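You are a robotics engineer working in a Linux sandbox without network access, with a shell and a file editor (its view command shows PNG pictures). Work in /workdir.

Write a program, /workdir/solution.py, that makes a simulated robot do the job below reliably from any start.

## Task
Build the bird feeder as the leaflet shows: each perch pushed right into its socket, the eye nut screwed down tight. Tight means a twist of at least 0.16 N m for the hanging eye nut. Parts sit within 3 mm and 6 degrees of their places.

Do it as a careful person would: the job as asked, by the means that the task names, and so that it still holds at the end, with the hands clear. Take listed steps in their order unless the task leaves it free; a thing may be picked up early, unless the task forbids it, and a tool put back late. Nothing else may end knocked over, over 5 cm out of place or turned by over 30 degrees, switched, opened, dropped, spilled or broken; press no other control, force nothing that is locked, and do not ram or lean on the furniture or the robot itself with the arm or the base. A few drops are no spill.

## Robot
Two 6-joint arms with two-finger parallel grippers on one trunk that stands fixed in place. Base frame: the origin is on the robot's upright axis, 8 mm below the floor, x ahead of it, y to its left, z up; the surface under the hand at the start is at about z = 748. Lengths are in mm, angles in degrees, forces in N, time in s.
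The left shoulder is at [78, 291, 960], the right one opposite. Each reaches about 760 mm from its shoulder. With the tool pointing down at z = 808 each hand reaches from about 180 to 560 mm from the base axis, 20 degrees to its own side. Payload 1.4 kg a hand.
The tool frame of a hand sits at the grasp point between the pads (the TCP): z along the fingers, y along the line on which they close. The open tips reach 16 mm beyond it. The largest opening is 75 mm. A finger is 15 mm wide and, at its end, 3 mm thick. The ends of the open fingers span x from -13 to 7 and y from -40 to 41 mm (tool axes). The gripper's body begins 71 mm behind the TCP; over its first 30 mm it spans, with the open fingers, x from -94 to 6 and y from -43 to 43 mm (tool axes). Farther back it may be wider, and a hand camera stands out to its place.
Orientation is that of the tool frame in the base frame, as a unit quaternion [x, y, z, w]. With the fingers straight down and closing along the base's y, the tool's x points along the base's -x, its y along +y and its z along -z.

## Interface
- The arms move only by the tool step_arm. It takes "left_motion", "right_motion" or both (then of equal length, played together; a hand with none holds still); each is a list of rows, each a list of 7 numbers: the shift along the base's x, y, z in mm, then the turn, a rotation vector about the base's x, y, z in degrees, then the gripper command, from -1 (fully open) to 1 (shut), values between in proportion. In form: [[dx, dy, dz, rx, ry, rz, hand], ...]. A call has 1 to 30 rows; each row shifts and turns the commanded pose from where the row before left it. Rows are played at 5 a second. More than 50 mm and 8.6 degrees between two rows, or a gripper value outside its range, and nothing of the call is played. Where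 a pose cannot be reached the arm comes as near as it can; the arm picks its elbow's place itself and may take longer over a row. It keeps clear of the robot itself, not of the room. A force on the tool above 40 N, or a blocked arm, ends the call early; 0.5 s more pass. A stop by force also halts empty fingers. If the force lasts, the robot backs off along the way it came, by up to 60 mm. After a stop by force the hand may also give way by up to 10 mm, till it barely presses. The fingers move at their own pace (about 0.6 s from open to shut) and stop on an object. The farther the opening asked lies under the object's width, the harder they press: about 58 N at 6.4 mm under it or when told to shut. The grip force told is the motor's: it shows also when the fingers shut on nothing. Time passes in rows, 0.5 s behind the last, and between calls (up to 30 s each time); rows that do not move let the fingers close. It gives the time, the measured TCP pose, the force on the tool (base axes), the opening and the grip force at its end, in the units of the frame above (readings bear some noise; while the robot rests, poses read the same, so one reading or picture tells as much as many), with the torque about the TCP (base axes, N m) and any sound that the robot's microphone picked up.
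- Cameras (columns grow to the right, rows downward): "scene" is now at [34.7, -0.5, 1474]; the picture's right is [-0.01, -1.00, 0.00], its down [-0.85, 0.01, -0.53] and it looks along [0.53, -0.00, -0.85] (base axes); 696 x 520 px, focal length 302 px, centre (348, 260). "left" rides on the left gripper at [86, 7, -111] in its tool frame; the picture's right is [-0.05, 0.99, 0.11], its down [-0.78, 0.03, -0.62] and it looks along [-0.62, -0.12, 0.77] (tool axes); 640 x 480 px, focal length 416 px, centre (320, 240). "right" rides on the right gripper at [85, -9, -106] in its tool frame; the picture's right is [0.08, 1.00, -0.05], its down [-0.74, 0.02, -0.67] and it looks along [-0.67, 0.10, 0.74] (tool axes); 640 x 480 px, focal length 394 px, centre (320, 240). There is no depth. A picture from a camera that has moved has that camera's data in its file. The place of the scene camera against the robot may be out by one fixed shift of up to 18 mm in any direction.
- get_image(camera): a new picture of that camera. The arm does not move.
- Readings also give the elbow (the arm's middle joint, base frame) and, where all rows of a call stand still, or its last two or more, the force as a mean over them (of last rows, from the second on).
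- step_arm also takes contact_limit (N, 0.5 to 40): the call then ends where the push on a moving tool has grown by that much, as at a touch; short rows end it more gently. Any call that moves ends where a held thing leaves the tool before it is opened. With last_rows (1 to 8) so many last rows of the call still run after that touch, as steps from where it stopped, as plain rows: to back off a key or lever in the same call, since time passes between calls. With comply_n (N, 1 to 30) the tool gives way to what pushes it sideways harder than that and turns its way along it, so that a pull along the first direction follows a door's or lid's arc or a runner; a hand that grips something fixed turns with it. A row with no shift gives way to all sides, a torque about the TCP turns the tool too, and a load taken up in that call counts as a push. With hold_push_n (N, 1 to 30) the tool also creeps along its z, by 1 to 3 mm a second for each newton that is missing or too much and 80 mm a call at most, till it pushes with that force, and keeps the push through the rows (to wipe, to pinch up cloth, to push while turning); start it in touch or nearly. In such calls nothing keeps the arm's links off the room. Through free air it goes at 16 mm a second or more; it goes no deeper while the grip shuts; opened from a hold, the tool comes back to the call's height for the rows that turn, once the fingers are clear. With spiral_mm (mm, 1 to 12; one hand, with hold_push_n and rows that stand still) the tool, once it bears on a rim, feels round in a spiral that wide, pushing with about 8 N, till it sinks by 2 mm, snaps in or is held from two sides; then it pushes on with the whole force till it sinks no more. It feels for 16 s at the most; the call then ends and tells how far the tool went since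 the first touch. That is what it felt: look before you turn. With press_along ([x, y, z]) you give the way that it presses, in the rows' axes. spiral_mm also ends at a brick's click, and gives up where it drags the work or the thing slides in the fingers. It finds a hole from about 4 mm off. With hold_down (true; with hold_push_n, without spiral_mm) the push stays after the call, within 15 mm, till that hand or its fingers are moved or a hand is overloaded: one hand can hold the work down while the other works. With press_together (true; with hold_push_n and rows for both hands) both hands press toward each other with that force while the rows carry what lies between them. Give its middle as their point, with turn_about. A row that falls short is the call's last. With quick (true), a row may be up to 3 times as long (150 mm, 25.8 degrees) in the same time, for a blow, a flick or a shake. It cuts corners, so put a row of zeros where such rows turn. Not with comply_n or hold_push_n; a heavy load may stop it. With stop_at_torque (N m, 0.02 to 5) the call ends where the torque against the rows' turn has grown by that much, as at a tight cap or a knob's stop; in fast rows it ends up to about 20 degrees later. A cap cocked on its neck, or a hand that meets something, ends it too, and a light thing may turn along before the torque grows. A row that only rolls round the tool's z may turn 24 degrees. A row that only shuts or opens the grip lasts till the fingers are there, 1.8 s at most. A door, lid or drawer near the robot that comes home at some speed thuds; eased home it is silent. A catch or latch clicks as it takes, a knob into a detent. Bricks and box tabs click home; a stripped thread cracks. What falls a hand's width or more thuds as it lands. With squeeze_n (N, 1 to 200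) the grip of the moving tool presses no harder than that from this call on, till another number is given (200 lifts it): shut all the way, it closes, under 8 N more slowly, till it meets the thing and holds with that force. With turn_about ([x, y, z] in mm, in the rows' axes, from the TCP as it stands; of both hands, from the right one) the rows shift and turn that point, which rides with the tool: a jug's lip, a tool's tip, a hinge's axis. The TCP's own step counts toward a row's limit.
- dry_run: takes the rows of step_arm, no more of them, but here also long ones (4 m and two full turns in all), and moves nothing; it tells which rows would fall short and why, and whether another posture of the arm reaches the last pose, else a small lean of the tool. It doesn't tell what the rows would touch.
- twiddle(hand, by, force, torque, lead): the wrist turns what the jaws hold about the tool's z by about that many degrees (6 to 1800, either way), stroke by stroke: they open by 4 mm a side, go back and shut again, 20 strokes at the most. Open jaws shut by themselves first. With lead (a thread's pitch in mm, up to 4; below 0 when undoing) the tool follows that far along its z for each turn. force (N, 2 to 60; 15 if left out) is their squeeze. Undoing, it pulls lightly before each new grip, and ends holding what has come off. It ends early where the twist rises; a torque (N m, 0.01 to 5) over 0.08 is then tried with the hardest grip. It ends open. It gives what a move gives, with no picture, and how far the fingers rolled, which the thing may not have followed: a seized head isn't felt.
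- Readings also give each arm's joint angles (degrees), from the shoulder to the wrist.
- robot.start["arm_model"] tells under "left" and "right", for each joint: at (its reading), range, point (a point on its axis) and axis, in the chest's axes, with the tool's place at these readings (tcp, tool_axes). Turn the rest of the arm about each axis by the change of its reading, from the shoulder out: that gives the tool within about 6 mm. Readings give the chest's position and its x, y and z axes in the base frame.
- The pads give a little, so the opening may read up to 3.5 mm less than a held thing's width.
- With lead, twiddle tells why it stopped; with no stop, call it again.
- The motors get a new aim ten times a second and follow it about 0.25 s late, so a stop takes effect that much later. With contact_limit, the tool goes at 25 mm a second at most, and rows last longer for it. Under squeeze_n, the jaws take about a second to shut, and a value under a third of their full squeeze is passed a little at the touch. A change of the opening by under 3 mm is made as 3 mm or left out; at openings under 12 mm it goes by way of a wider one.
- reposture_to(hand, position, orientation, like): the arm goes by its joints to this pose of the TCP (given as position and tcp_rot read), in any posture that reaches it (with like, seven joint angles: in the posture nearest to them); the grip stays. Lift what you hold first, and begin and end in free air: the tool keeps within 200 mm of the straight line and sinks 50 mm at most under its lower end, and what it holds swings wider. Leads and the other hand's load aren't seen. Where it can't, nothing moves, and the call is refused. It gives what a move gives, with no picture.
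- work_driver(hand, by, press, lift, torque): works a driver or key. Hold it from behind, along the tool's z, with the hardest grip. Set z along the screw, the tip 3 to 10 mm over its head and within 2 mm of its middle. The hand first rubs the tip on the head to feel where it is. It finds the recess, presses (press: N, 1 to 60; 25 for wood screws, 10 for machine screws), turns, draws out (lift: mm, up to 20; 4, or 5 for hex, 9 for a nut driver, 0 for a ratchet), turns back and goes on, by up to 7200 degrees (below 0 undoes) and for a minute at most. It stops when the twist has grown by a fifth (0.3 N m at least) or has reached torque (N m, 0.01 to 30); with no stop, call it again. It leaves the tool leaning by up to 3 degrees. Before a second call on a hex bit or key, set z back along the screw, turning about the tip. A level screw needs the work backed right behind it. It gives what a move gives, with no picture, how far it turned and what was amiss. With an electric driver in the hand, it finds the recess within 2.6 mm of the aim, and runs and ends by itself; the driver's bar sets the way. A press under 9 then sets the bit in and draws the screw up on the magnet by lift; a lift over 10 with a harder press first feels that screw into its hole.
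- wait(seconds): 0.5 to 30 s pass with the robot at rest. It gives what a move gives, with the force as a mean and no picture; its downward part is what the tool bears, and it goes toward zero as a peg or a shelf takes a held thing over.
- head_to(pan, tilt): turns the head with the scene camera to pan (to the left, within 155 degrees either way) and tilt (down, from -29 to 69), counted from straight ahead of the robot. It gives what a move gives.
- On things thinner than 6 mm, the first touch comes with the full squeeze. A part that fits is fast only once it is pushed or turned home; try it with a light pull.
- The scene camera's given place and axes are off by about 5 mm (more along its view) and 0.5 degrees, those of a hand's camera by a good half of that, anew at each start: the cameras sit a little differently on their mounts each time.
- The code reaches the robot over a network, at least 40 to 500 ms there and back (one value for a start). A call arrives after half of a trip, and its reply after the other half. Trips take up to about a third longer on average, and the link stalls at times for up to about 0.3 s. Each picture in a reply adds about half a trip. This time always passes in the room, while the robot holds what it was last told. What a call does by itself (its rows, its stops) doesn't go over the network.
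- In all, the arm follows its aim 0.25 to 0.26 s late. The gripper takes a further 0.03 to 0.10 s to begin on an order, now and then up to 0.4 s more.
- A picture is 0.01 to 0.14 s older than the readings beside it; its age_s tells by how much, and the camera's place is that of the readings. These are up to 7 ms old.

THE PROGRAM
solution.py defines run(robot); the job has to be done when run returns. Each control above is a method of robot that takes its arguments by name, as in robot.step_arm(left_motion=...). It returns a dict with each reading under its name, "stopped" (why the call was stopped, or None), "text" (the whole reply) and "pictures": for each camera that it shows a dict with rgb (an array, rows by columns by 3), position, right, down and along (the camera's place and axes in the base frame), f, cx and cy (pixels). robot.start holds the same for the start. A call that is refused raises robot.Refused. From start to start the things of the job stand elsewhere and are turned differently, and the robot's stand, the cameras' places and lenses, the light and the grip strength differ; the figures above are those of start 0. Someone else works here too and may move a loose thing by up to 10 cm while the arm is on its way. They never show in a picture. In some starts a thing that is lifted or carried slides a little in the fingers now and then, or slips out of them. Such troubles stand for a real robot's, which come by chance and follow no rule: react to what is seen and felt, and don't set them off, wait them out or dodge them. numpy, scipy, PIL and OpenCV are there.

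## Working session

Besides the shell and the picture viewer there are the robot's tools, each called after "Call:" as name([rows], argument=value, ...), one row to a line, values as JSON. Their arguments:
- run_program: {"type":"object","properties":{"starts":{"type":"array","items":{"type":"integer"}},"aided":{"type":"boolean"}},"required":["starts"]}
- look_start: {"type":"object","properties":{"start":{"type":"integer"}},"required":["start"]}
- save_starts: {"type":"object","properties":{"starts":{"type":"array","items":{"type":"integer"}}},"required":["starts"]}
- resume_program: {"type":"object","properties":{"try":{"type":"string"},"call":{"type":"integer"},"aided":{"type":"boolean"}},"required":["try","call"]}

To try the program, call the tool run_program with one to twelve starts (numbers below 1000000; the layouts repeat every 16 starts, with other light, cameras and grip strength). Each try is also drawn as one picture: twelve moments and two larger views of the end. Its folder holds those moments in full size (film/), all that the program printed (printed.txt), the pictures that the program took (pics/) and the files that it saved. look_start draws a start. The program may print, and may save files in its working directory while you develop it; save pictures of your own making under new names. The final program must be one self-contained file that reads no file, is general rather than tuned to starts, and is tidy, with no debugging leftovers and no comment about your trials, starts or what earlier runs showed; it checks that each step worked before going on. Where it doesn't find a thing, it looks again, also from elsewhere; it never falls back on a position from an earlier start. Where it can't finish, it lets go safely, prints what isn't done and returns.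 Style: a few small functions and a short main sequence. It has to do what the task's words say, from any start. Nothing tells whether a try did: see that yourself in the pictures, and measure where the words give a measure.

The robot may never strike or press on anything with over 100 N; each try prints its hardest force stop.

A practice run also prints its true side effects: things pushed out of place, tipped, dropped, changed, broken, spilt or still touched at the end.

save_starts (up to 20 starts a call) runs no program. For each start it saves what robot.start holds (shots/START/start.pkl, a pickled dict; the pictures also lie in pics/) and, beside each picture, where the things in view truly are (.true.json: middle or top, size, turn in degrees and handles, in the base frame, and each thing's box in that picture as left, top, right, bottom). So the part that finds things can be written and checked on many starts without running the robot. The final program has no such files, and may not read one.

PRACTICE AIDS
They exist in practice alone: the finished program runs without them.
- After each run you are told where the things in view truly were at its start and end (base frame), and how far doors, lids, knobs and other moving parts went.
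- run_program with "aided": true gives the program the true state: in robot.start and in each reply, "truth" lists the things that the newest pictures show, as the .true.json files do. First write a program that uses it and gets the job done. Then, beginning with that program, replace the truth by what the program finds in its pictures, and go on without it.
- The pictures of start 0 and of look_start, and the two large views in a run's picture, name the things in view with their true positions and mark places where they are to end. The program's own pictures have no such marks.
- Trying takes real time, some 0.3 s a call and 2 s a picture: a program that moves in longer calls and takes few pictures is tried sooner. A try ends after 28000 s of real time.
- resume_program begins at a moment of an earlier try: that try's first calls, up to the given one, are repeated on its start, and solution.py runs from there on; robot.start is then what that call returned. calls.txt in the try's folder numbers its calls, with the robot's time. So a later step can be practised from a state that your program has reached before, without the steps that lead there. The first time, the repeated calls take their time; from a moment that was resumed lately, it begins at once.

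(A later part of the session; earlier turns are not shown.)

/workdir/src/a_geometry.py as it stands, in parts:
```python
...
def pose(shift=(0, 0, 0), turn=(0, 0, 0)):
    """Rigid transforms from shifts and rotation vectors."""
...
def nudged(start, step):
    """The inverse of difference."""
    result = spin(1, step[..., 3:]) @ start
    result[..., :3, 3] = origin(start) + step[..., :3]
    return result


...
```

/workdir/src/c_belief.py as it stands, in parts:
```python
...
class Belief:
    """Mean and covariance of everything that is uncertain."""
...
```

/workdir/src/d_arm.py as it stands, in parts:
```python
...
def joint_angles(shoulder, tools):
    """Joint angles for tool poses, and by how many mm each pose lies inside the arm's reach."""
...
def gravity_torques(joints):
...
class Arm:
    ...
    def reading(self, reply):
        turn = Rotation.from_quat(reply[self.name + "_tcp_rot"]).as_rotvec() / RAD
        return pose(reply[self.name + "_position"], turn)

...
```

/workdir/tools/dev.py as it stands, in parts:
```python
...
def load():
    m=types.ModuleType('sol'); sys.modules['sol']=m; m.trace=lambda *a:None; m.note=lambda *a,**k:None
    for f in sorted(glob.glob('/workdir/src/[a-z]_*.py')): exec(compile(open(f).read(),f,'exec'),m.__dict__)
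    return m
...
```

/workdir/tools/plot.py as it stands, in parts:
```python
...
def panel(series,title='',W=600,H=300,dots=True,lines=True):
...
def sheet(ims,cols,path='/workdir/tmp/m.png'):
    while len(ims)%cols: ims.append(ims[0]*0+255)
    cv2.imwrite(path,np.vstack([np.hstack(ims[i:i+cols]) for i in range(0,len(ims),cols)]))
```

View /workdir/tmp/m.png

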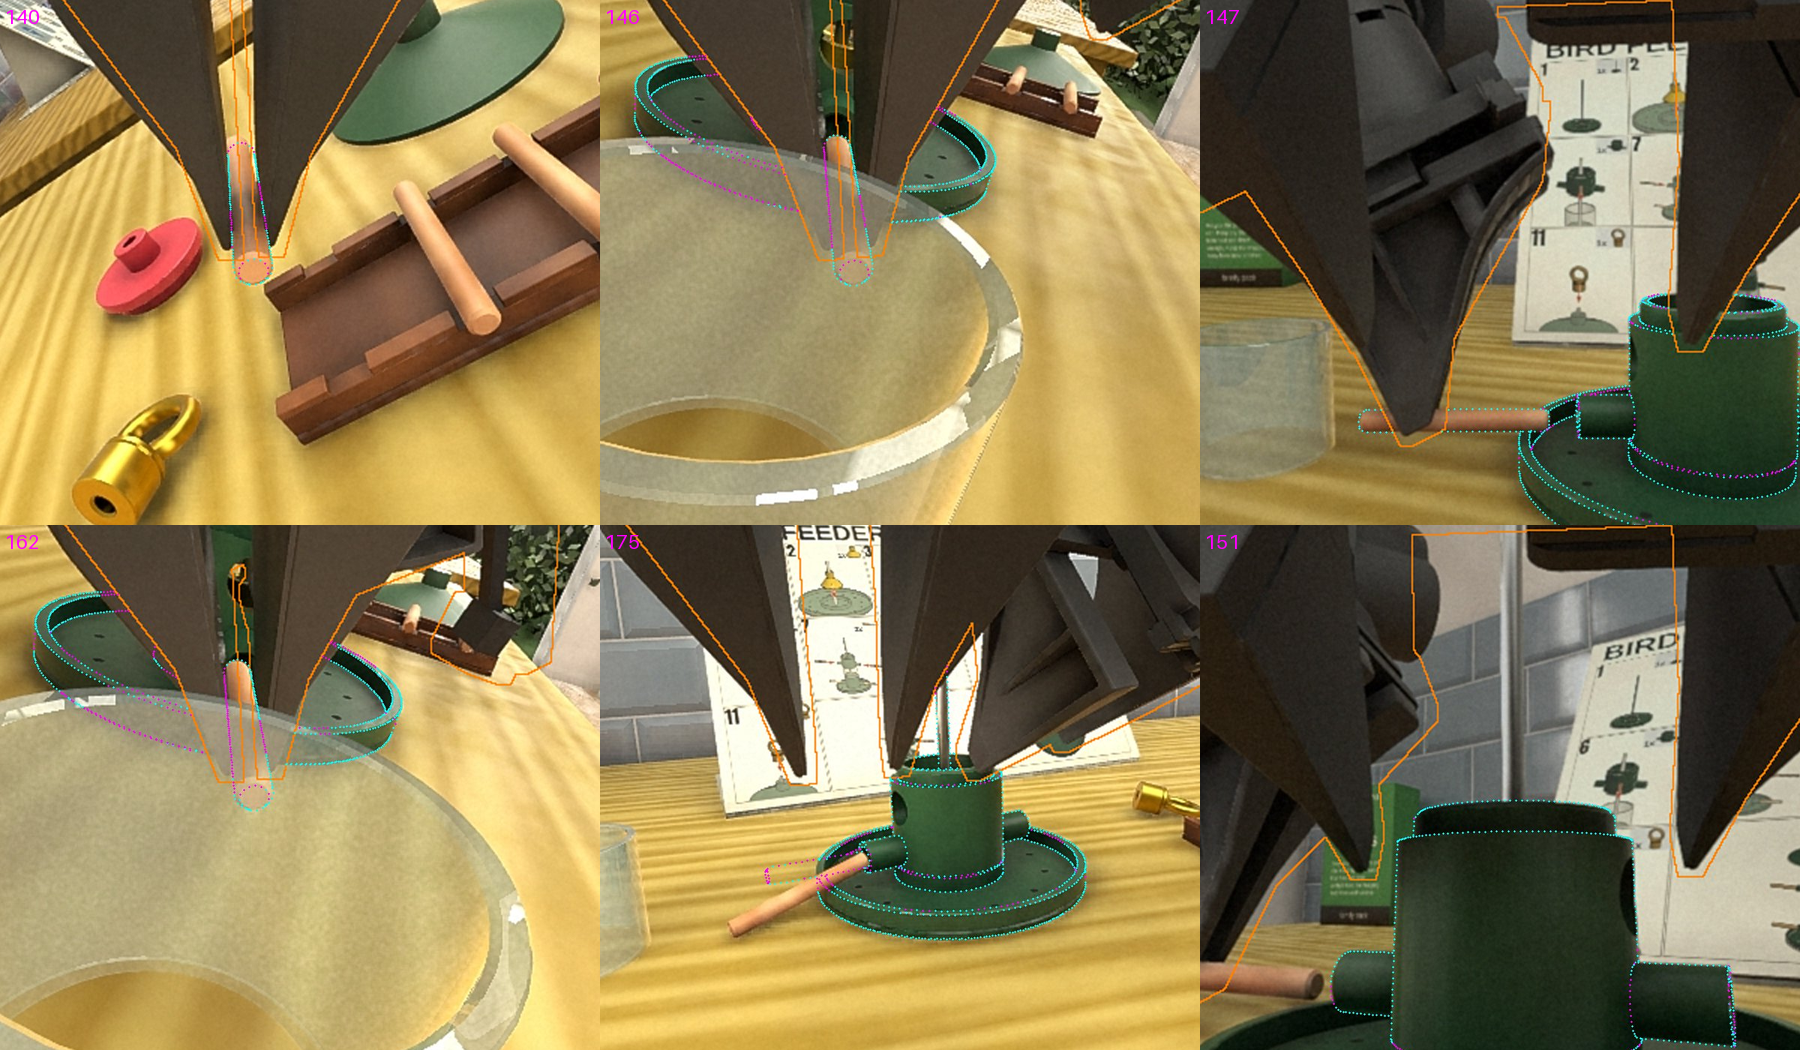

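```bash
cd /workdir; cat > tools/jj.py <<'E'
"""jj.py run start arm from to : per step_arm call: rows, command - joints before, joint change, command - joints after"""
import sys,pickle; sys.path.insert(0,'/workdir/tools'); import dev,numpy as np
S=dev.load()
def log(d):
    out=[]
    with open(d+'/log.pkl','rb') as f:
        while 1:
            try: out.append(pickle.load(f))
            except EOFError: return out
def series(run,start,name):
    st=pickle.load(open(f'/workdir/shots/{start}/start.pkl','rb')); a=S.Arm(S.Belief(),name,st); aim=a.aim; q=a.joints; out=[]
    for n,c,k,r in log(f'/workdir/runs/{run}_start{start}'):
        if name+'_position' not in r: continue
        rows=k.get(name+'_motion'); q1=S.joint_angles(a.mount,a.reading(r))[0]
        if rows:
            cs=[S.joint_angles(a.mount,aim)[0]]
            for row in rows: aim=S.nudged(aim,np.array(row[:6])); cs.append(S.joint_angles(a.mount,aim)[0])
            out.append((n,np.array(cs),q,q1,r))
            if r['stopped'] or 'out of reach' in r['text']: aim=a.reading(r)
        if c=='reposture_to' and k['hand']==name: aim=S.pose(k['position'],S.Rotation.from_quat(k['orientation']).as_rotvec()/S.RAD)
        q=q1
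    return out
if __name__=='__main__':
    run,start,name,lo,hi=sys.argv[1:6]; f=lambda v:' '.join(f'{x:5.2f}' for x in v)
    for n,cs,q,q1,r in series(run,start,name):
        if int(lo)<=n<=int(hi): print(n,len(cs)-1,f(cs[-1]-q),'|',f(q1-q),'|',f(cs[-1]-q1))
E
python tools/jj.py 029 3 left 49 76; python tools/jj.py 029 3 left 154 168
```

```text
49 5  0.36 -3.87 10.10 -7.71  0.75 -0.38 |  0.27 -2.90  9.70 -7.12  0.41 -0.14 |  0.09 -0.97  0.40 -0.59  0.34 -0.24
50 2  0.03 -0.16 -0.04 -0.21 -0.72  0.04 | -0.05  0.13 -0.14  0.27 -0.29 -0.05 |  0.08 -0.29  0.09 -0.48 -0.43  0.09
51 2  0.03 -0.16 -0.04 -0.74 -0.03  0.04 | -0.01  0.06 -0.17  0.10  0.05 -0.15 |  0.04 -0.22  0.13 -0.84 -0.08  0.19
52 2  0.03 -0.16 -0.04 -0.67 -0.03  0.04 |  0.00  0.00  0.00  0.00  0.00  0.00 |  0.03 -0.16 -0.04 -0.67 -0.03  0.04
53 2  0.03 -0.16 -0.04 -0.67 -0.03  0.04 | -0.08  0.02 -0.02  0.01 -0.02  0.05 |  0.11 -0.17 -0.02 -0.68 -0.02 -0.02
54 2  0.03 -0.16 -0.04 -0.67 -0.03  0.04 |  0.00  0.00  0.00  0.00  0.00  0.00 |  0.03 -0.16 -0.04 -0.67 -0.03  0.04
55 2  0.03 -0.16 -0.04 -0.67 -0.03  0.04 |  0.00  0.00  0.00  0.00  0.00  0.00 |  0.03 -0.16 -0.04 -0.67 -0.03  0.04
56 2  0.03 -0.16 -0.04 -0.67 -0.03  0.04 |  0.00  0.02 -0.76  0.18 -0.05 -0.03 |  0.03 -0.17  0.72 -0.86  0.02  0.06
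57 2  0.29 -1.12  1.41 -1.16  0.56  0.07 |  0.08  0.02 -0.16  0.08  0.05  0.09 |  0.21 -1.14  1.57 -1.24  0.51 -0.01
58 2  0.29 -1.14  1.72 -1.46  0.56 -0.06 |  0.09 -0.05  0.35 -0.39  0.28  0.02 |  0.19 -1.09  1.37 -1.07  0.27 -0.08
59 2  0.21 -0.92  1.48 -1.15  0.05 -0.10 | -0.01 -0.02  0.86 -0.53 -0.08 -0.09 |  0.21 -0.90  0.62 -0.62  0.14 -0.01
60 2  0.03 -0.16  0.20  0.01 -0.62  0.04 | -0.12  0.09 -0.10  0.15 -0.43 -0.03 |  0.15 -0.25  0.30 -0.14 -0.19  0.07
63 2  0.07 -0.28  0.42 -0.24  0.65  0.26 | -0.09 -0.06  0.07  0.18  0.02  0.09 |  0.16 -0.22  0.35 -0.42  0.63  0.17
66 3  0.05  1.82  0.32 -0.69  0.12  0.14 |  0.01  1.35 -0.40  0.06 -0.02  0.02 |  0.03  0.47  0.72 -0.75  0.13  0.12
67 4  0.01 -1.41  3.27 -3.05 -0.05  0.02 | -0.09 -1.11  2.18 -2.09 -0.27  0.13 |  0.10 -0.30  1.10 -0.95  0.22 -0.12
70 3  0.05  1.05 -2.60  1.81 -0.02  0.23 | -0.11  0.60 -2.49  1.93 -0.21 -0.04 |  0.16  0.45 -0.11 -0.12  0.19  0.27
71 2  0.03 -0.22  0.19  0.38 -0.03  0.03 |  0.09 -0.22  0.05  0.28  0.10  0.15 | -0.06 -0.01  0.14  0.10 -0.13 -0.11
72 2  0.03 -0.22  0.19  0.10 -0.03  0.03 | -0.00 -0.09  0.15  0.07  0.00  0.07 |  0.03 -0.13  0.04  0.02 -0.03 -0.03
75 3  0.04  1.68  0.08 -0.38  0.05  0.06 |  0.01  0.95 -0.29 -0.04  0.03 -0.10 |  0.03  0.73  0.37 -0.33  0.03  0.16
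76 4  0.01 -1.46  3.30 -3.00 -0.05  0.01 | -0.02 -0.58  1.42 -1.39 -0.39  0.19 |  0.03 -0.88  1.88 -1.62  0.34 -0.17
155 3  0.23  3.80 -5.83  4.30  0.88  2.08 |  0.11  2.52 -4.70  3.73  0.47  1.47 |  0.13  1.29 -1.13  0.57  0.41  0.62
156 2  0.24  1.06 -1.18  0.05 -0.31  0.73 |  0.10  0.07 -0.16 -0.76 -0.10  0.29 |  0.14  0.99 -1.02  0.80 -0.20  0.44
157 2  0.07  0.33 -0.22  0.83  1.37  0.23 | -0.05 -0.02  0.34  0.54  0.80  0.05 |  0.12  0.35 -0.56  0.29  0.56  0.17
158 2  0.07  0.33 -0.22 -0.75  1.26  0.22 | -0.07 -0.02  0.28 -0.86  0.50 -0.02 |  0.14  0.34 -0.50  0.11  0.77  0.24
159 2  0.07  0.33 -0.22 -0.21  1.34  0.22 |  0.07 -0.10  0.07 -0.15  0.84 -0.14 |  0.00  0.42 -0.29 -0.06  0.50  0.36
160 3  0.21  1.39 -1.80  1.84 -2.41  0.34 |  0.10  0.62 -1.49  1.82 -1.92  0.18 |  0.11  0.77 -0.31  0.01 -0.48  0.16
161 2  0.07  0.32 -0.20 -0.49  1.53  0.22 | -0.00 -0.04 -0.00 -0.39  1.09  0.06 |  0.07  0.36 -0.20 -0.10  0.44  0.16
163 3 -1.50  0.41 -0.35  0.43  0.04  0.25 | -1.12 -0.07  0.63 -0.21 -0.17 -0.05 | -0.38  0.47 -0.98  0.64  0.22  0.31
164 2 -1.39  0.20 -1.47 -2.13  3.32  0.34 | -0.12  0.01 -0.08 -0.06  0.17 -0.09 | -1.27  0.19 -1.39 -2.08  3.15  0.43
165 6 -3.58  2.30 -4.82 -3.14  0.66 -3.83 | -1.56  0.95 -2.99  2.71 -3.87 -3.46 | -2.02  1.35 -1.83 -5.84  4.52 -0.37
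166 5 -3.81  0.84 -2.72 -11.06  9.83 -0.37 | -0.13  0.15 -0.23 -0.06  0.36 -0.43 | -3.68  0.68 -2.49 -11.00  9.47  0.06
167 5 -6.49 -0.13 -3.90 -19.20 17.80  0.06 | -0.34 -0.11  0.35 -0.77  0.39 -0.25 | -6.16 -0.02 -4.24 -18.43 17.42  0.31
168 5 -0.54  1.60 -1.43 -2.03  0.75  0.32 |  0.37  0.44 -0.34  0.65 -1.48  0.16 | -0.91  1.16 -1.10 -2.68  2.23  0.16
```

```bash
cd /workdir; cat > /tmp/d.py <<'E'
import sys; sys.path.insert(0,'/workdir/tools'); from jj import *; import plot
ims=[]
for run,st,name in [('029',3,'left'),('029',15,'left'),('029',0,'right'),('029',9,'left')]:
    D=[(q1,np.sign(cs[-1]-cs[-3])*(abs(cs[-1]-cs[-3])>.5)*(abs(q1-q)>1),cs[-1]-q1) for n,cs,q,q1,r in series(run,st,name) if len(cs)>3 and abs(cs[-1]-q1).max()<2.2 and n<175]
    q,s,l=map(np.array,zip(*D)); t=S.gravity_torques(q)
    for j,x in ((1,t[:,1]),(2,t[:,2]),(2,q[:,2]),(3,t[:,3])):
        ims.append(plot.panel([(x[s[:,j]==d],l[s[:,j]==d,j]) for d in (1,-1)],f'{st} {name} J{j+1}',450,240,lines=False))
plot.sheet(ims,4)
E
python /tmp/d.py
```

```text
(no output)
```

View /workdir/tmp/m.png

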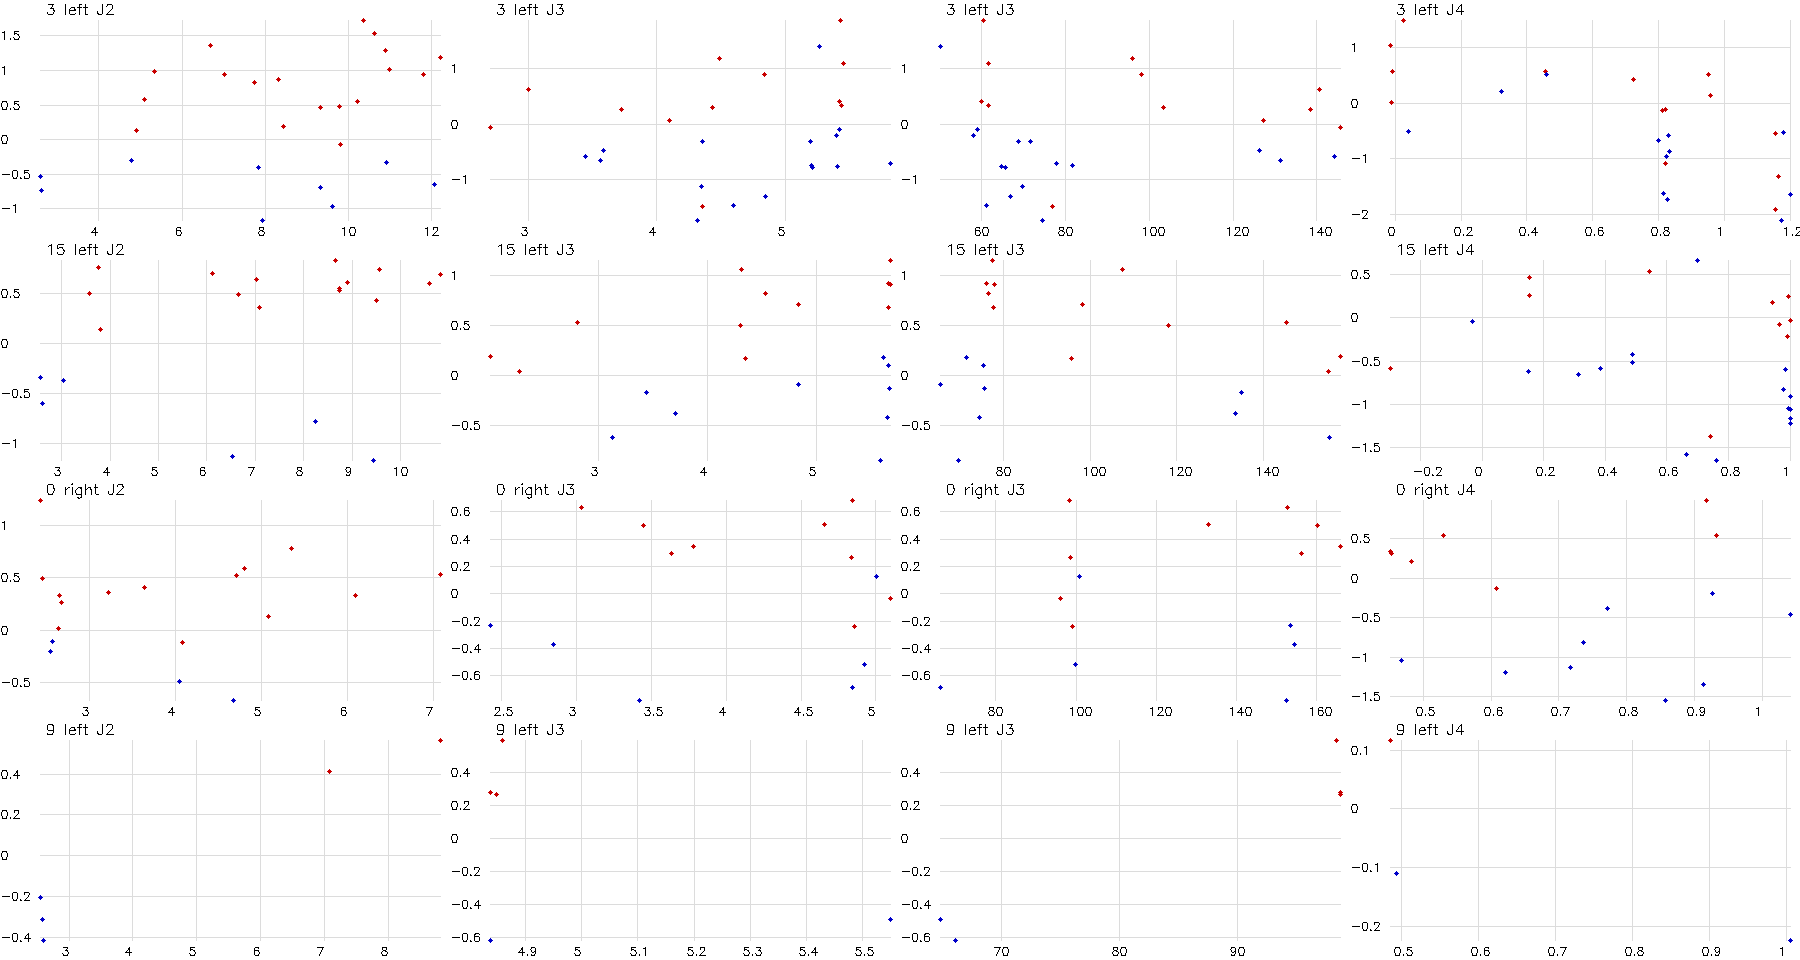

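```bash
cd /workdir; ls; wc -l src/*.py tools/* ; cat src/a_geometry.py src/b_shapes.py
```

```text
ed.py
exp.py
pics
runs
shots
solution.py
src
start0
tmp
tools
   100 src/a_geometry.py
   128 src/b_shapes.py
    84 src/c_belief.py
   151 src/d_arm.py
   167 src/e_vision.py
    61 src/f_world.py
   226 src/g_motion.py
   251 src/h_handling.py
    76 src/i_stack.py
   162 src/j_perch.py
    66 src/k_nut.py
    49 src/m_survey.py
    60 src/z_main.py
    31 tools/aid.py
    57 tools/ba.py
    49 tools/ba2.py
    47 tools/boxpnp.py
    10 tools/common.py
    83 tools/dev.py
     6 tools/ed.py
    30 tools/em.py
    17 tools/em2.py
    16 tools/em3.py
    14 tools/em4.py
     7 tools/far.py
    29 tools/jd.py
    26 tools/jj.py
    12 tools/jl.py
    35 tools/kin.py
    20 tools/lag.py
    33 tools/lagfit.py
    34 tools/lib0.py
     6 tools/mall.sh
    61 tools/mock.py
    19 tools/mont.py
     3 tools/n.sh
    13 tools/ov.py
    19 tools/plot.py
    24 tools/stiff.py
    33 tools/study.py
    41 tools/study2.py
    23 tools/t1.py
     9 tools/t2.py
    11 tools/tab.py
    99 tools/vis.py
    13 tools/why.py
  2511 total
"""Builds the bird feeder: cone, ring, perches, tube, ring, perches, tube, lid, roof, eye nut.

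One Kalman filter holds the errors of both arms and the cameras together with the poses of all
parts. It is fed by fitting the parts' outlines to the pictures. All planning is done in the
true frame and turned into the arms' own readings at the last moment. Units: mm, degrees, N.
"""
from contextlib import suppress

import cv2
import numpy as np
from scipy.spatial import ConvexHull, cKDTree
from scipy.spatial.transform import Rotation

X, Y, Z = np.eye(3)
RAD = np.pi / 180
inv, norm = np.linalg.inv, np.linalg.norm


class Trouble(Exception):
    """A step that did not work and cannot be made good where it was noticed."""


# ---------------------------------------------------------------- geometry

def pose(shift=(0, 0, 0), turn=(0, 0, 0)):
    """Rigid transforms from shifts and rotation vectors."""
    shift, turn = np.broadcast_arrays(np.asarray(shift, float), np.asarray(turn, float))
    result = np.zeros(shift.shape[:-1] + (4, 4))
    matrices = Rotation.from_rotvec(turn.reshape(-1, 3) * RAD).as_matrix()
    result[..., :3, :3] = matrices.reshape(turn.shape + (3,))
    result[..., :3, 3] = shift
    result[..., 3, 3] = 1
    return result


def spin(axis, angle):
    return pose(turn=np.multiply.outer(angle, axis))


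def slide(axis, length):
    return pose(np.multiply.outer(length, axis))


def apply(transform, points):
    return points @ np.swapaxes(transform[..., :3, :3], -1, -2) + (
        transform[..., None, :3, 3] if np.ndim(points) > 1 else transform[..., :3, 3])


def origin(transform):
    return transform[..., :3, 3]


def difference(goal, start):
    """Shift and rotation vector, in base axes, that lead from one pose to another."""
    turn = Rotation.from_matrix(goal[..., :3, :3] @ np.swapaxes(start[..., :3, :3], -1, -2))
    return np.concatenate([origin(goal) - origin(start), turn.as_rotvec() / RAD], -1)


def nudged(start, step):
    """The inverse of difference."""
    result = spin(1, step[..., 3:]) @ start
    result[..., :3, 3] = origin(start) + step[..., :3]
    return result


def adjoint(frame):
    """Maps a small motion in a frame's own axes to a twist about the base origin."""
    axes = frame[:3, :3]
    return np.block([[axes, np.cross(origin(frame), axes.T).T * RAD], [0 * axes, axes * RAD]])


def azimuth(vector):
    return np.arctan2(vector[..., 1], vector[..., 0]) / RAD


def wrap(angle, period=360):
    return (angle + period / 2) % period - period / 2


def unit(vectors):
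    return vectors / (norm(vectors, axis=-1, keepdims=True) + 1e-12)


def grid(*ranges):
    return [values.ravel() for values in np.meshgrid(*ranges, indexing="ij")]


def box(xs, ys, zs):
    return np.array(grid(xs, ys, zs), float).T


def thinned(points, step):
    return points[np.unique(np.rint(points / step), axis=0, return_index=True)[1]]


def aimed(heading, pitch):
    """Tool orientation with level jaws, leaning forward from straight down by pitch."""
    return spin(Z, heading) @ spin(Y, 180 - np.asarray(pitch, float))


# ---------------------------------------------------------------- shapes

class Solid:
    """A body of revolution, given by its (radius, height) outline."""

    def __init__(self, outline, frame=np.eye(4)):
        self.outline, self.frame = np.array(outline, float), frame
        self.low, (self.radius, self.high) = self.outline[:, 1].min() - 1, self.outline.max(0) + 1
        section = np.zeros((int(4 * (self.high - self.low)) + 2, int(4 * self.radius) + 2), np.uint8)
        cv2.fillPoly(section, [np.rint(4 * (self.outline - (0, self.low))).astype(np.int32)], 1)
        self.section = cv2.erode(section, np.ones((3, 3), np.uint8))

    def revolve(self, planar, angles):
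        """(radius, height) vectors turned to the given angles, in the part's axes."""
        radius, height, angles = np.broadcast_arrays(*np.transpose(planar), angles)
        return np.c_[radius * np.cos(angles), radius * np.sin(angles), height] @ self.frame[:3, :3].T

    def cloud(self, step=9):
        """Points all over the surface."""
        points = []
        for a, b in zip(self.outline, np.roll(self.outline, -1, 0)):
            for corner in np.linspace(a, b, int(norm(b - a) / step) + 1, endpoint=False):
                count = int(2 * np.pi * corner[0] / step) + 3
                points.append(self.revolve(corner, np.arange(count) * 2 * np.pi / count))
        return np.vstack(points) + origin(self.frame)

    def hides(self, points, eye):
        """Which of the points this solid hides from the eye."""
        points, eye = apply(inv(self.frame), points), apply(inv(self.frame), eye)
        rays = unit(eye - points) + 1e-9
        a, b = (rays[:, :2] ** 2).sum(1), (points[:, :2] * rays[:, :2]).sum(1)
        root = np.sqrt(np.maximum(b * b - a * ((points[:, :2] ** 2).sum(1) - self.radius ** 2), 0))
        caps = np.sort((np.array([self.low, self.high]) - points[:, 2:]) / rays[:, 2:])
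        near = np.maximum(np.maximum((-b - root) / a, caps[:, 0]), 0.3)
        far = np.minimum(np.minimum((-b + root) / a, caps[:, 1]), norm(eye - points, axis=1))
        hit = far > near
        depths = near[hit, None] + (far - near)[hit, None] * np.linspace(0, 1, 60) ** 1.5
        samples = points[hit, None] + depths[..., None] * rays[hit, None]
        rows = np.rint(4 * (samples[..., 2] - self.low)).astype(int)
        hit[hit] = self.section[rows, np.rint(4 * norm(samples[..., :2], axis=2)).astype(int)].any(1)
        return hit

    def edges(self, eye, step):
        """Rows of point, tangent, outward normal and 1 (silhouette) or 0 (crease) seen from the eye."""
        eye = apply(inv(self.frame), eye)
        reach, bearing = np.hypot(*eye[:2]) + 1e-9, np.arctan2(eye[1], eye[0])
        sides = np.roll(self.outline, -1, 0) - self.outline
        normals = unit(sides[:, ::-1] * (1, -1))
        rows = []
        for i, (radius, height) in enumerate(self.outline):
            angles = np.linspace(0, 2 * np.pi, max(12, int(2 * np.pi * radius / step)), endpoint=False)
            before, after = (n[0] * (reach * np.cos(angles - bearing) - radius) + n[1] * (eye[2] - height) > 0
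                             for n in (normals[i - 1], normals[i]))
            silhouette = (before != after) & (sides[i - 1] @ normals[i] > 0)
            keep = (silhouette | before & after & (normals[i - 1] @ normals[i] < 0.8)) & (radius > 0)
            rows.append(np.c_[self.revolve((radius, height), angles), self.revolve((1, 0), angles + np.pi / 2),
                              self.revolve(normals[i - 1] + normals[i], angles), silhouette][keep])
            graze = (radius - normals[i, 1] * (eye[2] - height) / max(normals[i, 0], 1e-6)) / reach
            count = int(norm(sides[i]) / step + 0.7)
            if normals[i, 0] > 0.05 and abs(graze) < 1 and count:
                along = self.outline[i] + np.outer((np.arange(count) + 0.5) / count, sides[i])
                for angle in bearing + np.arccos(graze) * np.array([1, -1]):
                    angles = np.full(count, angle)
                    rows.append(np.c_[self.revolve(along, angles), self.revolve(unit(sides[i]), angles),
                                      self.revolve(normals[i], angles), np.ones(count)])
        rows = np.vstack(rows)
        rows[:, :3] += origin(self.frame)
        return rows


# The kit at nominal size; the true size is estimated as one common scale.
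ROD_TOP, SOCKET_HEIGHT, SOCKET_MOUTH, SOCKET_FLOOR, PERCH_HALF, EYE_HEIGHT = 247, 15.7, 48, 30, 35, 28.5
SOCKET = [(0, 28.6), (7.7, 28.6), (7.7, SOCKET_MOUTH), (5.5, SOCKET_MOUTH), (4.2, 46.1),
          (4.2, SOCKET_FLOOR), (0, SOCKET_FLOOR)]
EYE = [(13 + 3.1 * np.cos(a), 3.1 * np.sin(a)) for a in np.arange(0, 360, 36) * RAD]
SHAPES = {
    "base": [Solid([(0, 0), (68.8, 0), (69.7, 0.8), (69.7, 11.4), (65.9, 11.4), (65.9, 3.9), (28.7, 3.9),
                    (28.7, 10.9), (25.3, 10.9), (25.3, 3.9), (0, 3.9)]),
             Solid([(0, 3.9), (3, 3.9), (3, 229), (2.7, 229.5), (2.7, ROD_TOP), (0, ROD_TOP)])],
    "cone": [Solid([(3.6, 0), (20.5, 0), (20.5, 3), (7.4, 20), (7.4, 34.8), (3.6, 34.8)])],
    "ring": [Solid([(21.8, 0), (23.9, 0), (25, 1), (25, 6.6), (28.8, 6.6), (28.8, 50.8), (25, 50.8), (25, 56.4),
                    (23.9, 57.9), (21.8, 57.9)]),
             Solid(SOCKET, pose(SOCKET_HEIGHT * Z, 90 * Y)), Solid(SOCKET, pose(SOCKET_HEIGHT * Z, -90 * Y))],
    "tube": [Solid([(25.6, 0), (28.9, 0), (28.9, 49.5), (25.6, 49.5)])],
    "lid": [Solid([(3.4, 0), (23.3, 0), (24.1, 0.6), (24.1, 7.2), (28.8, 7.2), (28.8, 11.4), (8.8, 11.9),
                   (8.8, 23.7), (3.4, 23.7)])],
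    "roof": [Solid([(3.5, 19.9), (57, 0), (59.9, 0), (59.9, 2.6), (11.3, 21.8), (11.3, 35.4), (3.5, 35.4)])],
    "perch": [Solid([(0, -PERCH_HALF), (3, -PERCH_HALF), (4, -33.3), (4, 33.3), (3, PERCH_HALF), (0, PERCH_HALF)],
                    spin(Y, 90))],
    "nut": [Solid([(2.8, 0), (9.8, 0), (9.8, 16.3), (0, 16.3), (0, 12), (2.8, 12)]),
            Solid(EYE, pose(EYE_HEIGHT * Z, 90 * X))],
}
CLOUDS = {kind: thinned(np.vstack([solid.cloud() for solid in solids]), 5) for kind, solids in SHAPES.items()}


class Hull:
    """A convex piece of the robot, or of what it carries."""

    def __init__(self, *points):
        hull = ConvexHull(np.vstack(points))
        self.corners = hull.points[hull.vertices]
        self.planes = np.unique(hull.equations.round(3), axis=0).astype(np.float32)
        faces = hull.points[hull.simplices]
        self.cloud = thinned(np.linspace(faces, np.roll(faces, 1, 1), 16).reshape(-1, 3), 20)

    def distance(self, frames, points):
        """A lower bound on the distance to the points, for the piece in each of the frames."""
        reach = apply(frames, self.corners)
        near = points[((points > reach.min((0, 1)) - 60) & (points < reach.max((0, 1)) + 60)).all(1)]
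        planes = self.planes @ inv(frames).astype(np.float32)
        gaps = planes @ np.c_[near, np.ones(len(near))].T.astype(np.float32)
        return gaps.max(1).min(1, initial=60)


LOADS = {kind: Hull(box(*np.transpose([cloud.min(0), cloud.max(0)])) * 1.03) for kind, cloud in CLOUDS.items()}
KNUCKLE = [(6, 0, -15), (6, 5, -15), (-24, 0, -15), (-24, 11, -15), (-8, 11, -15)]
FINGER = [Hull(box((-6, 5), (0, 3), [16]), KNUCKLE),
          Hull(KNUCKLE, box([6], (0, 10), [-66]), box((-60, -28), (0, 37), [-52]), box((-94, -28), (0, 37), [-66]))]
PALM = [Hull(box((-94, 6), (-43, 43), (-71, -101))), Hull(box((-78, -10), (-34, 34), (-101, -200)))]
LENS = Hull(box((-14, 14), (-14, 14), (-27, 2)))
BOOM = Hull(box([-15], (-12, 12), (-115, -140)), box([95], (-20, 20), (-120, -135)))
UPPER_ARM = Hull(box((-40, 40), (-45, 45), (80, 300)))
FOREARM = Hull(box((-95, 35), (-45, 45), (-35, 60)), box((-95, -25), (-45, 45), [280]))
WRIST = Hull(box((-65, 45), (-40, 40), (-30, 110)))
PLATFORM = np.vstack([box([165], np.arange(-470, 471, 20), np.arange(755, 896, 20)),
                      box([85, 105, 125, 145], np.arange(-470, 471, 20), [895])])
```

```bash
cd /workdir; cat src/c_belief.py src/d_arm.py
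```

```text
# ---------------------------------------------------------------- the estimate

class Belief:
    """Mean and covariance of everything that is uncertain."""

    def __init__(self, size=152):
        self.mean, self.cov, self.used = np.zeros(size), np.zeros((size, size)), 0

    def add(self, spread):
        index = np.arange(self.used, self.used + len(spread))
        self.used += len(spread)
        self.fade(index, spread, 0)
        return index

    def fade(self, index, spread, keep):
        """Lets entries drift toward zero with the given spread; keep = 0 forgets them wholly."""
        self.mean[index] *= keep
        self.cov[index] *= keep
        self.cov[:, index] *= keep
        self.cov[index, index] += (1 - keep ** 2) * np.square(spread)

    def gain(self, jacobian, information):
        spread = jacobian @ self.cov @ jacobian.T
        return self.cov @ jacobian.T @ inv(np.eye(len(spread)) + information @ spread)

    def tighten(self, jacobian, information):
        self.cov -= self.gain(jacobian, information) @ information @ jacobian @ self.cov
        self.cov = (self.cov + self.cov.T) / 2

    def observe(self, jacobian, misfit, noise):
        information = np.diag(1 / np.square(noise))
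        self.mean = self.mean + self.gain(jacobian, information) @ information @ misfit
        self.tighten(jacobian, information)


class Frame:
    """An uncertain pose that rides on its parent frame."""

    def __init__(self, belief, parent, place, spread):
        self.belief, self.index = belief, belief.add(spread)
        self.put(parent, place, spread)

    def put(self, parent, place, spread):
        """Forgets what was known: the frame is now at about this place in the base frame."""
        self.parent, self.nominal = parent, inv(parent.pose()) @ place if parent else place
        self.belief.fade(self.index, spread, 0)

    def loosen(self, spread):
        self.belief.cov[self.index, self.index] += np.square(spread)

    def local(self):
        return self.nominal @ pose(*self.belief.mean[self.index].reshape(2, 3))

    def pose(self):
        return self.parent.pose() @ self.local() if self.parent else self.local()

    def jacobian(self):
        """The frame's twist for each entry of the belief."""
        result = self.parent.jacobian() if self.parent else np.zeros((6, len(self.belief.mean)))
        result[:, self.index] = adjoint(self.pose())
        return result


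class Part(Frame):
    def __init__(self, world, kind, place, spread):
        super().__init__(world.belief, world.table, place, spread)
        self.kind, self.world = kind, world

    def shape(self):
        """The transform from the nominal shape to the base frame."""
        return self.pose() @ np.diag([self.world.scale] * 3 + [1])

    def point(self, *local):
        return apply(self.shape(), np.array(local, float))

    def cloud(self):
        return apply(self.shape(), CLOUDS[self.kind])

    def resting(self, spread):
        """The uncertainty of this part where it lies loose, for a given one along the table."""
        return {"nut": (spread, 1, spread, 3, 2 * spread, 3), "perch": (spread, spread, 1.5, 0, 3, 1.5 * spread),
                "ring": (spread, spread, 0.05, 0.02, 0.02, 2 * spread)}.get(self.kind, (spread, spread, 0.05, 0.02, 0.02, 0))


# ---------------------------------------------------------------- the arms

JOINT_AXES = np.array([Z, Y, Y, Y, X, Z])
JOINT_SHIFTS = np.array([(0, 0, 0), (20, 0, 0), (0, 0, 264), (-60, 0, 245), (0, 0, 74), (0, 0, 0)])
JOINT_LIMITS = np.array([(-140, -85, 18, -88, -88, -118), (140, 118, 170, 88, 88, 118)])
WRIST_TO_TCP = pose((44, 0, 166.4))
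MASSES = [(1, (0, 0, 132), 1.3), (2, (-30, 0, 122), 1.0), (3, (0, 0, 37), 0.4), (5, (4, 0, 66), 1.0)]
BACKLASH = np.array([0.12, 0, 0, 0, 0.06, 0.02])
JOINT_PLAY = (0.06, 0.05, 0.06, 0.1, 0.1, 0.1)
STIFFNESS = np.array([80, 80, 80, 10, 10, 10]) * RAD * 1000
WIDE_OPEN = 75


def link_frames(shoulder, joints):
    """The frames of the six links and of the tool."""
    frames = [shoulder]
    for i in range(6):
        frames.append(frames[-1] @ pose(JOINT_SHIFTS[i], np.multiply.outer(joints[..., i], JOINT_AXES[i])))
    return frames[1:] + [frames[-1] @ WRIST_TO_TCP]


def joint_angles(shoulder, tools):
    """Joint angles for tool poses, and by how many mm each pose lies inside the arm's reach."""
    wrist = inv(shoulder) @ tools @ inv(WRIST_TO_TCP)
    pan = azimuth(origin(wrist))
    planar = spin(Z, -pan) @ wrist
    euler = Rotation.from_matrix(planar[..., :3, :3].reshape(-1, 3, 3)).as_euler("YXZ", degrees=True)
    pitch, yaw, roll = (angle.reshape(np.shape(pan)) for angle in euler.T)
    out = planar[..., 0, 3] - 20 - 74 * np.sin(pitch * RAD)
    up = planar[..., 2, 3] - 74 * np.cos(pitch * RAD)
    upper, fore, span = 264, np.hypot(60, 245), np.hypot(out, up)
    bend = np.arccos(np.clip((span ** 2 - upper ** 2 - fore ** 2) / (2 * upper * fore), -1, 1))
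    lift = (np.arctan2(out, up) - np.arctan2(fore * np.sin(bend), upper + fore * np.cos(bend))) / RAD
    elbow = (bend + np.arctan2(60, 245)) / RAD
    return np.stack([pan, lift, elbow, wrap(pitch - lift - elbow), yaw, roll], -1), upper + fore - span


def gravity_torques(joints):
    frames = link_frames(np.eye(4), joints)
    torques = np.zeros(np.shape(joints))
    for link, centre, mass in MASSES:
        for i in range(1, min(link, 4) + 1):
            lever = apply(frames[link], np.array(centre)) - origin(frames[i])
            torques[..., i] += (np.cross(lever, -0.0098 * mass * Z) * (frames[i][..., :3, :3] @ JOINT_AXES[i])).sum(-1)
    return torques


def levers(frames, point):
    """How fast each joint moves the point, in mm a radian."""
    return np.stack([np.cross(frame[..., :3, :3] @ axis, point - origin(frame))
                     for frame, axis in zip(frames, JOINT_AXES)], -2)


def yielding(joints, force):
    """By how much the joints' commands must lead for the tool to exert this force."""
    frames = link_frames(np.eye(4), joints)
    return (levers(frames, origin(frames[-1])) * force[..., None, :]).sum(-1) / STIFFNESS


class Lag(Belief):
    """Learns how far the soft joints stay behind their commands, from weight and from friction."""
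    LOCAL = np.array([0.08, 0.15, 0.1, 0.25, 0.12, 0.12])
    SCATTER = np.array([0.12, 0.2, 0.4, 0.35, 0.15, 0.15])

    def __init__(self):
        super().__init__(24)
        self.local = self.add(self.LOCAL)
        self.add([0, 0.04, 0.03, 0.2, 0.2, 0] + [0.06] * 6 + [0, 0.015, 0, 0, 0, 0])
        self.mean[6:] = [0, -0.02, -0.01, -0.15, 0, 0] + [0.26, 0.26, 0.28, 0.3, 0.4, 0.33] + [0, 0.06, 0, 0, 0, 0]

    def terms(self, joints, sides):
        torques = gravity_torques(joints)
        return np.stack(np.broadcast_arrays(1, torques, sides, sides * abs(torques)), -2)

    def predict(self, joints, sides):
        """The lag at these angles for joints that slide upward (side 1) or downward (-1)."""
        return (self.terms(joints, sides) * self.mean.reshape(4, 6)).sum(-2)

    def learn(self, joints, sides, lag, noise):
        misfit = lag - self.predict(joints, sides)
        self.observe(np.hstack([np.diag(term) for term in self.terms(joints, sides)]), misfit.clip(-1, 1),
                     noise * self.SCATTER)


def camera_pose(picture):
    axes = Rotation.from_matrix(np.transpose([picture[key] for key in ("right", "down", "along")]))
    return pose(picture["position"], axes.as_rotvec() / RAD)


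class Arm:
    """One arm: what it reads, what it was told, and where its links truly are."""

    def __init__(self, belief, name, start):
        self.belief, self.name, self.load, self.posture = belief, name, None, None
        self.mount = pose((60, 300 if name == "left" else -300, 960))
        self.shoulder = Frame(belief, None, self.mount, (9, 9, 9, 0.5, 0.9, 0.3))
        self.offsets = belief.add((0.5, 0.7, 0.7, 2.5, 2.5, 2.5))
        self.sag = belief.add((0, 0.03, 0.03, 0.25, 0.3, 0))
        belief.mean[self.sag] = (0, 0.05, 0.03, 0.3, 0.5, 0)
        self.play = belief.add(JOINT_PLAY)
        self.aim = self.reading(start)
        self.joints, self.slack, self.lag = joint_angles(self.mount, self.aim)[0], np.zeros(6), Lag()
        self.command, self.force, self.grip, self.opening = self.joints, np.zeros(3), WIDE_OPEN, WIDE_OPEN
        self.camera_mount = inv(self.aim) @ camera_pose(start["pictures"][name])
        self.camera = Frame(belief, self, self.pose() @ self.camera_mount, (2, 2, 2, 0.3, 0.3, 0.3))

    def reading(self, reply):
        turn = Rotation.from_quat(reply[self.name + "_tcp_rot"]).as_rotvec() / RAD
        return pose(reply[self.name + "_position"], turn)

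    def follow(self, tool):
        """Takes in a new reading of the tool's pose."""
        joints = joint_angles(self.mount, tool)[0]
        self.slack = np.clip(self.slack - (joints - self.joints), -BACKLASH, BACKLASH)
        self.belief.fade(self.play, JOINT_PLAY, np.exp(-norm(joints - self.joints) / 25))
        self.lag.fade(self.lag.local, Lag.LOCAL, np.exp(-norm(joints - self.joints) / 150))
        self.joints = joints

    def errors(self, joints):
        mean = self.belief.mean
        return mean[self.offsets] + mean[self.sag] * gravity_torques(joints) + mean[self.play] + self.slack

    def links(self, joints):
        return link_frames(self.shoulder.pose(), joints + self.errors(joints))

    def pose(self):
        return self.links(self.joints)[-1]

    def jacobian(self):
        result = self.shoulder.jacobian()
        twists = np.array([adjoint(link)[:, 3:] @ axis for link, axis in zip(self.links(self.joints), JOINT_AXES)]).T
        result[:, self.offsets] = result[:, self.play] = twists
        result[:, self.sag] = twists * gravity_torques(self.joints)
        return result

    def solve(self, tools):
        """The readings at which the tool truly has these poses, and the room to the arm's limits."""
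        joints, reach = joint_angles(self.shoulder.pose(), tools)
        joints = joints - self.errors(joints - self.errors(joints))
        room = np.minimum(joints - JOINT_LIMITS[0], JOINT_LIMITS[1] - joints).min(-1)
        return joints, np.minimum(room, reach)

    def pieces(self, joints, opening):
        """The convex pieces of arm and hand with their frames; the four finger pieces come first."""
        links = self.links(joints)
        tool = links[-1]
        jaws = [tool @ np.diag([1, side, 1, 1]) @ slide(Y, opening / 2) for side in (1, -1)]
        return ([(hull, jaw) for hull in FINGER for jaw in jaws] + [(hull, tool) for hull in PALM + [BOOM]]
                + [(LENS, tool @ self.camera_mount), (WRIST, links[3]), (FOREARM, links[2]), (UPPER_ARM, links[1])])
```

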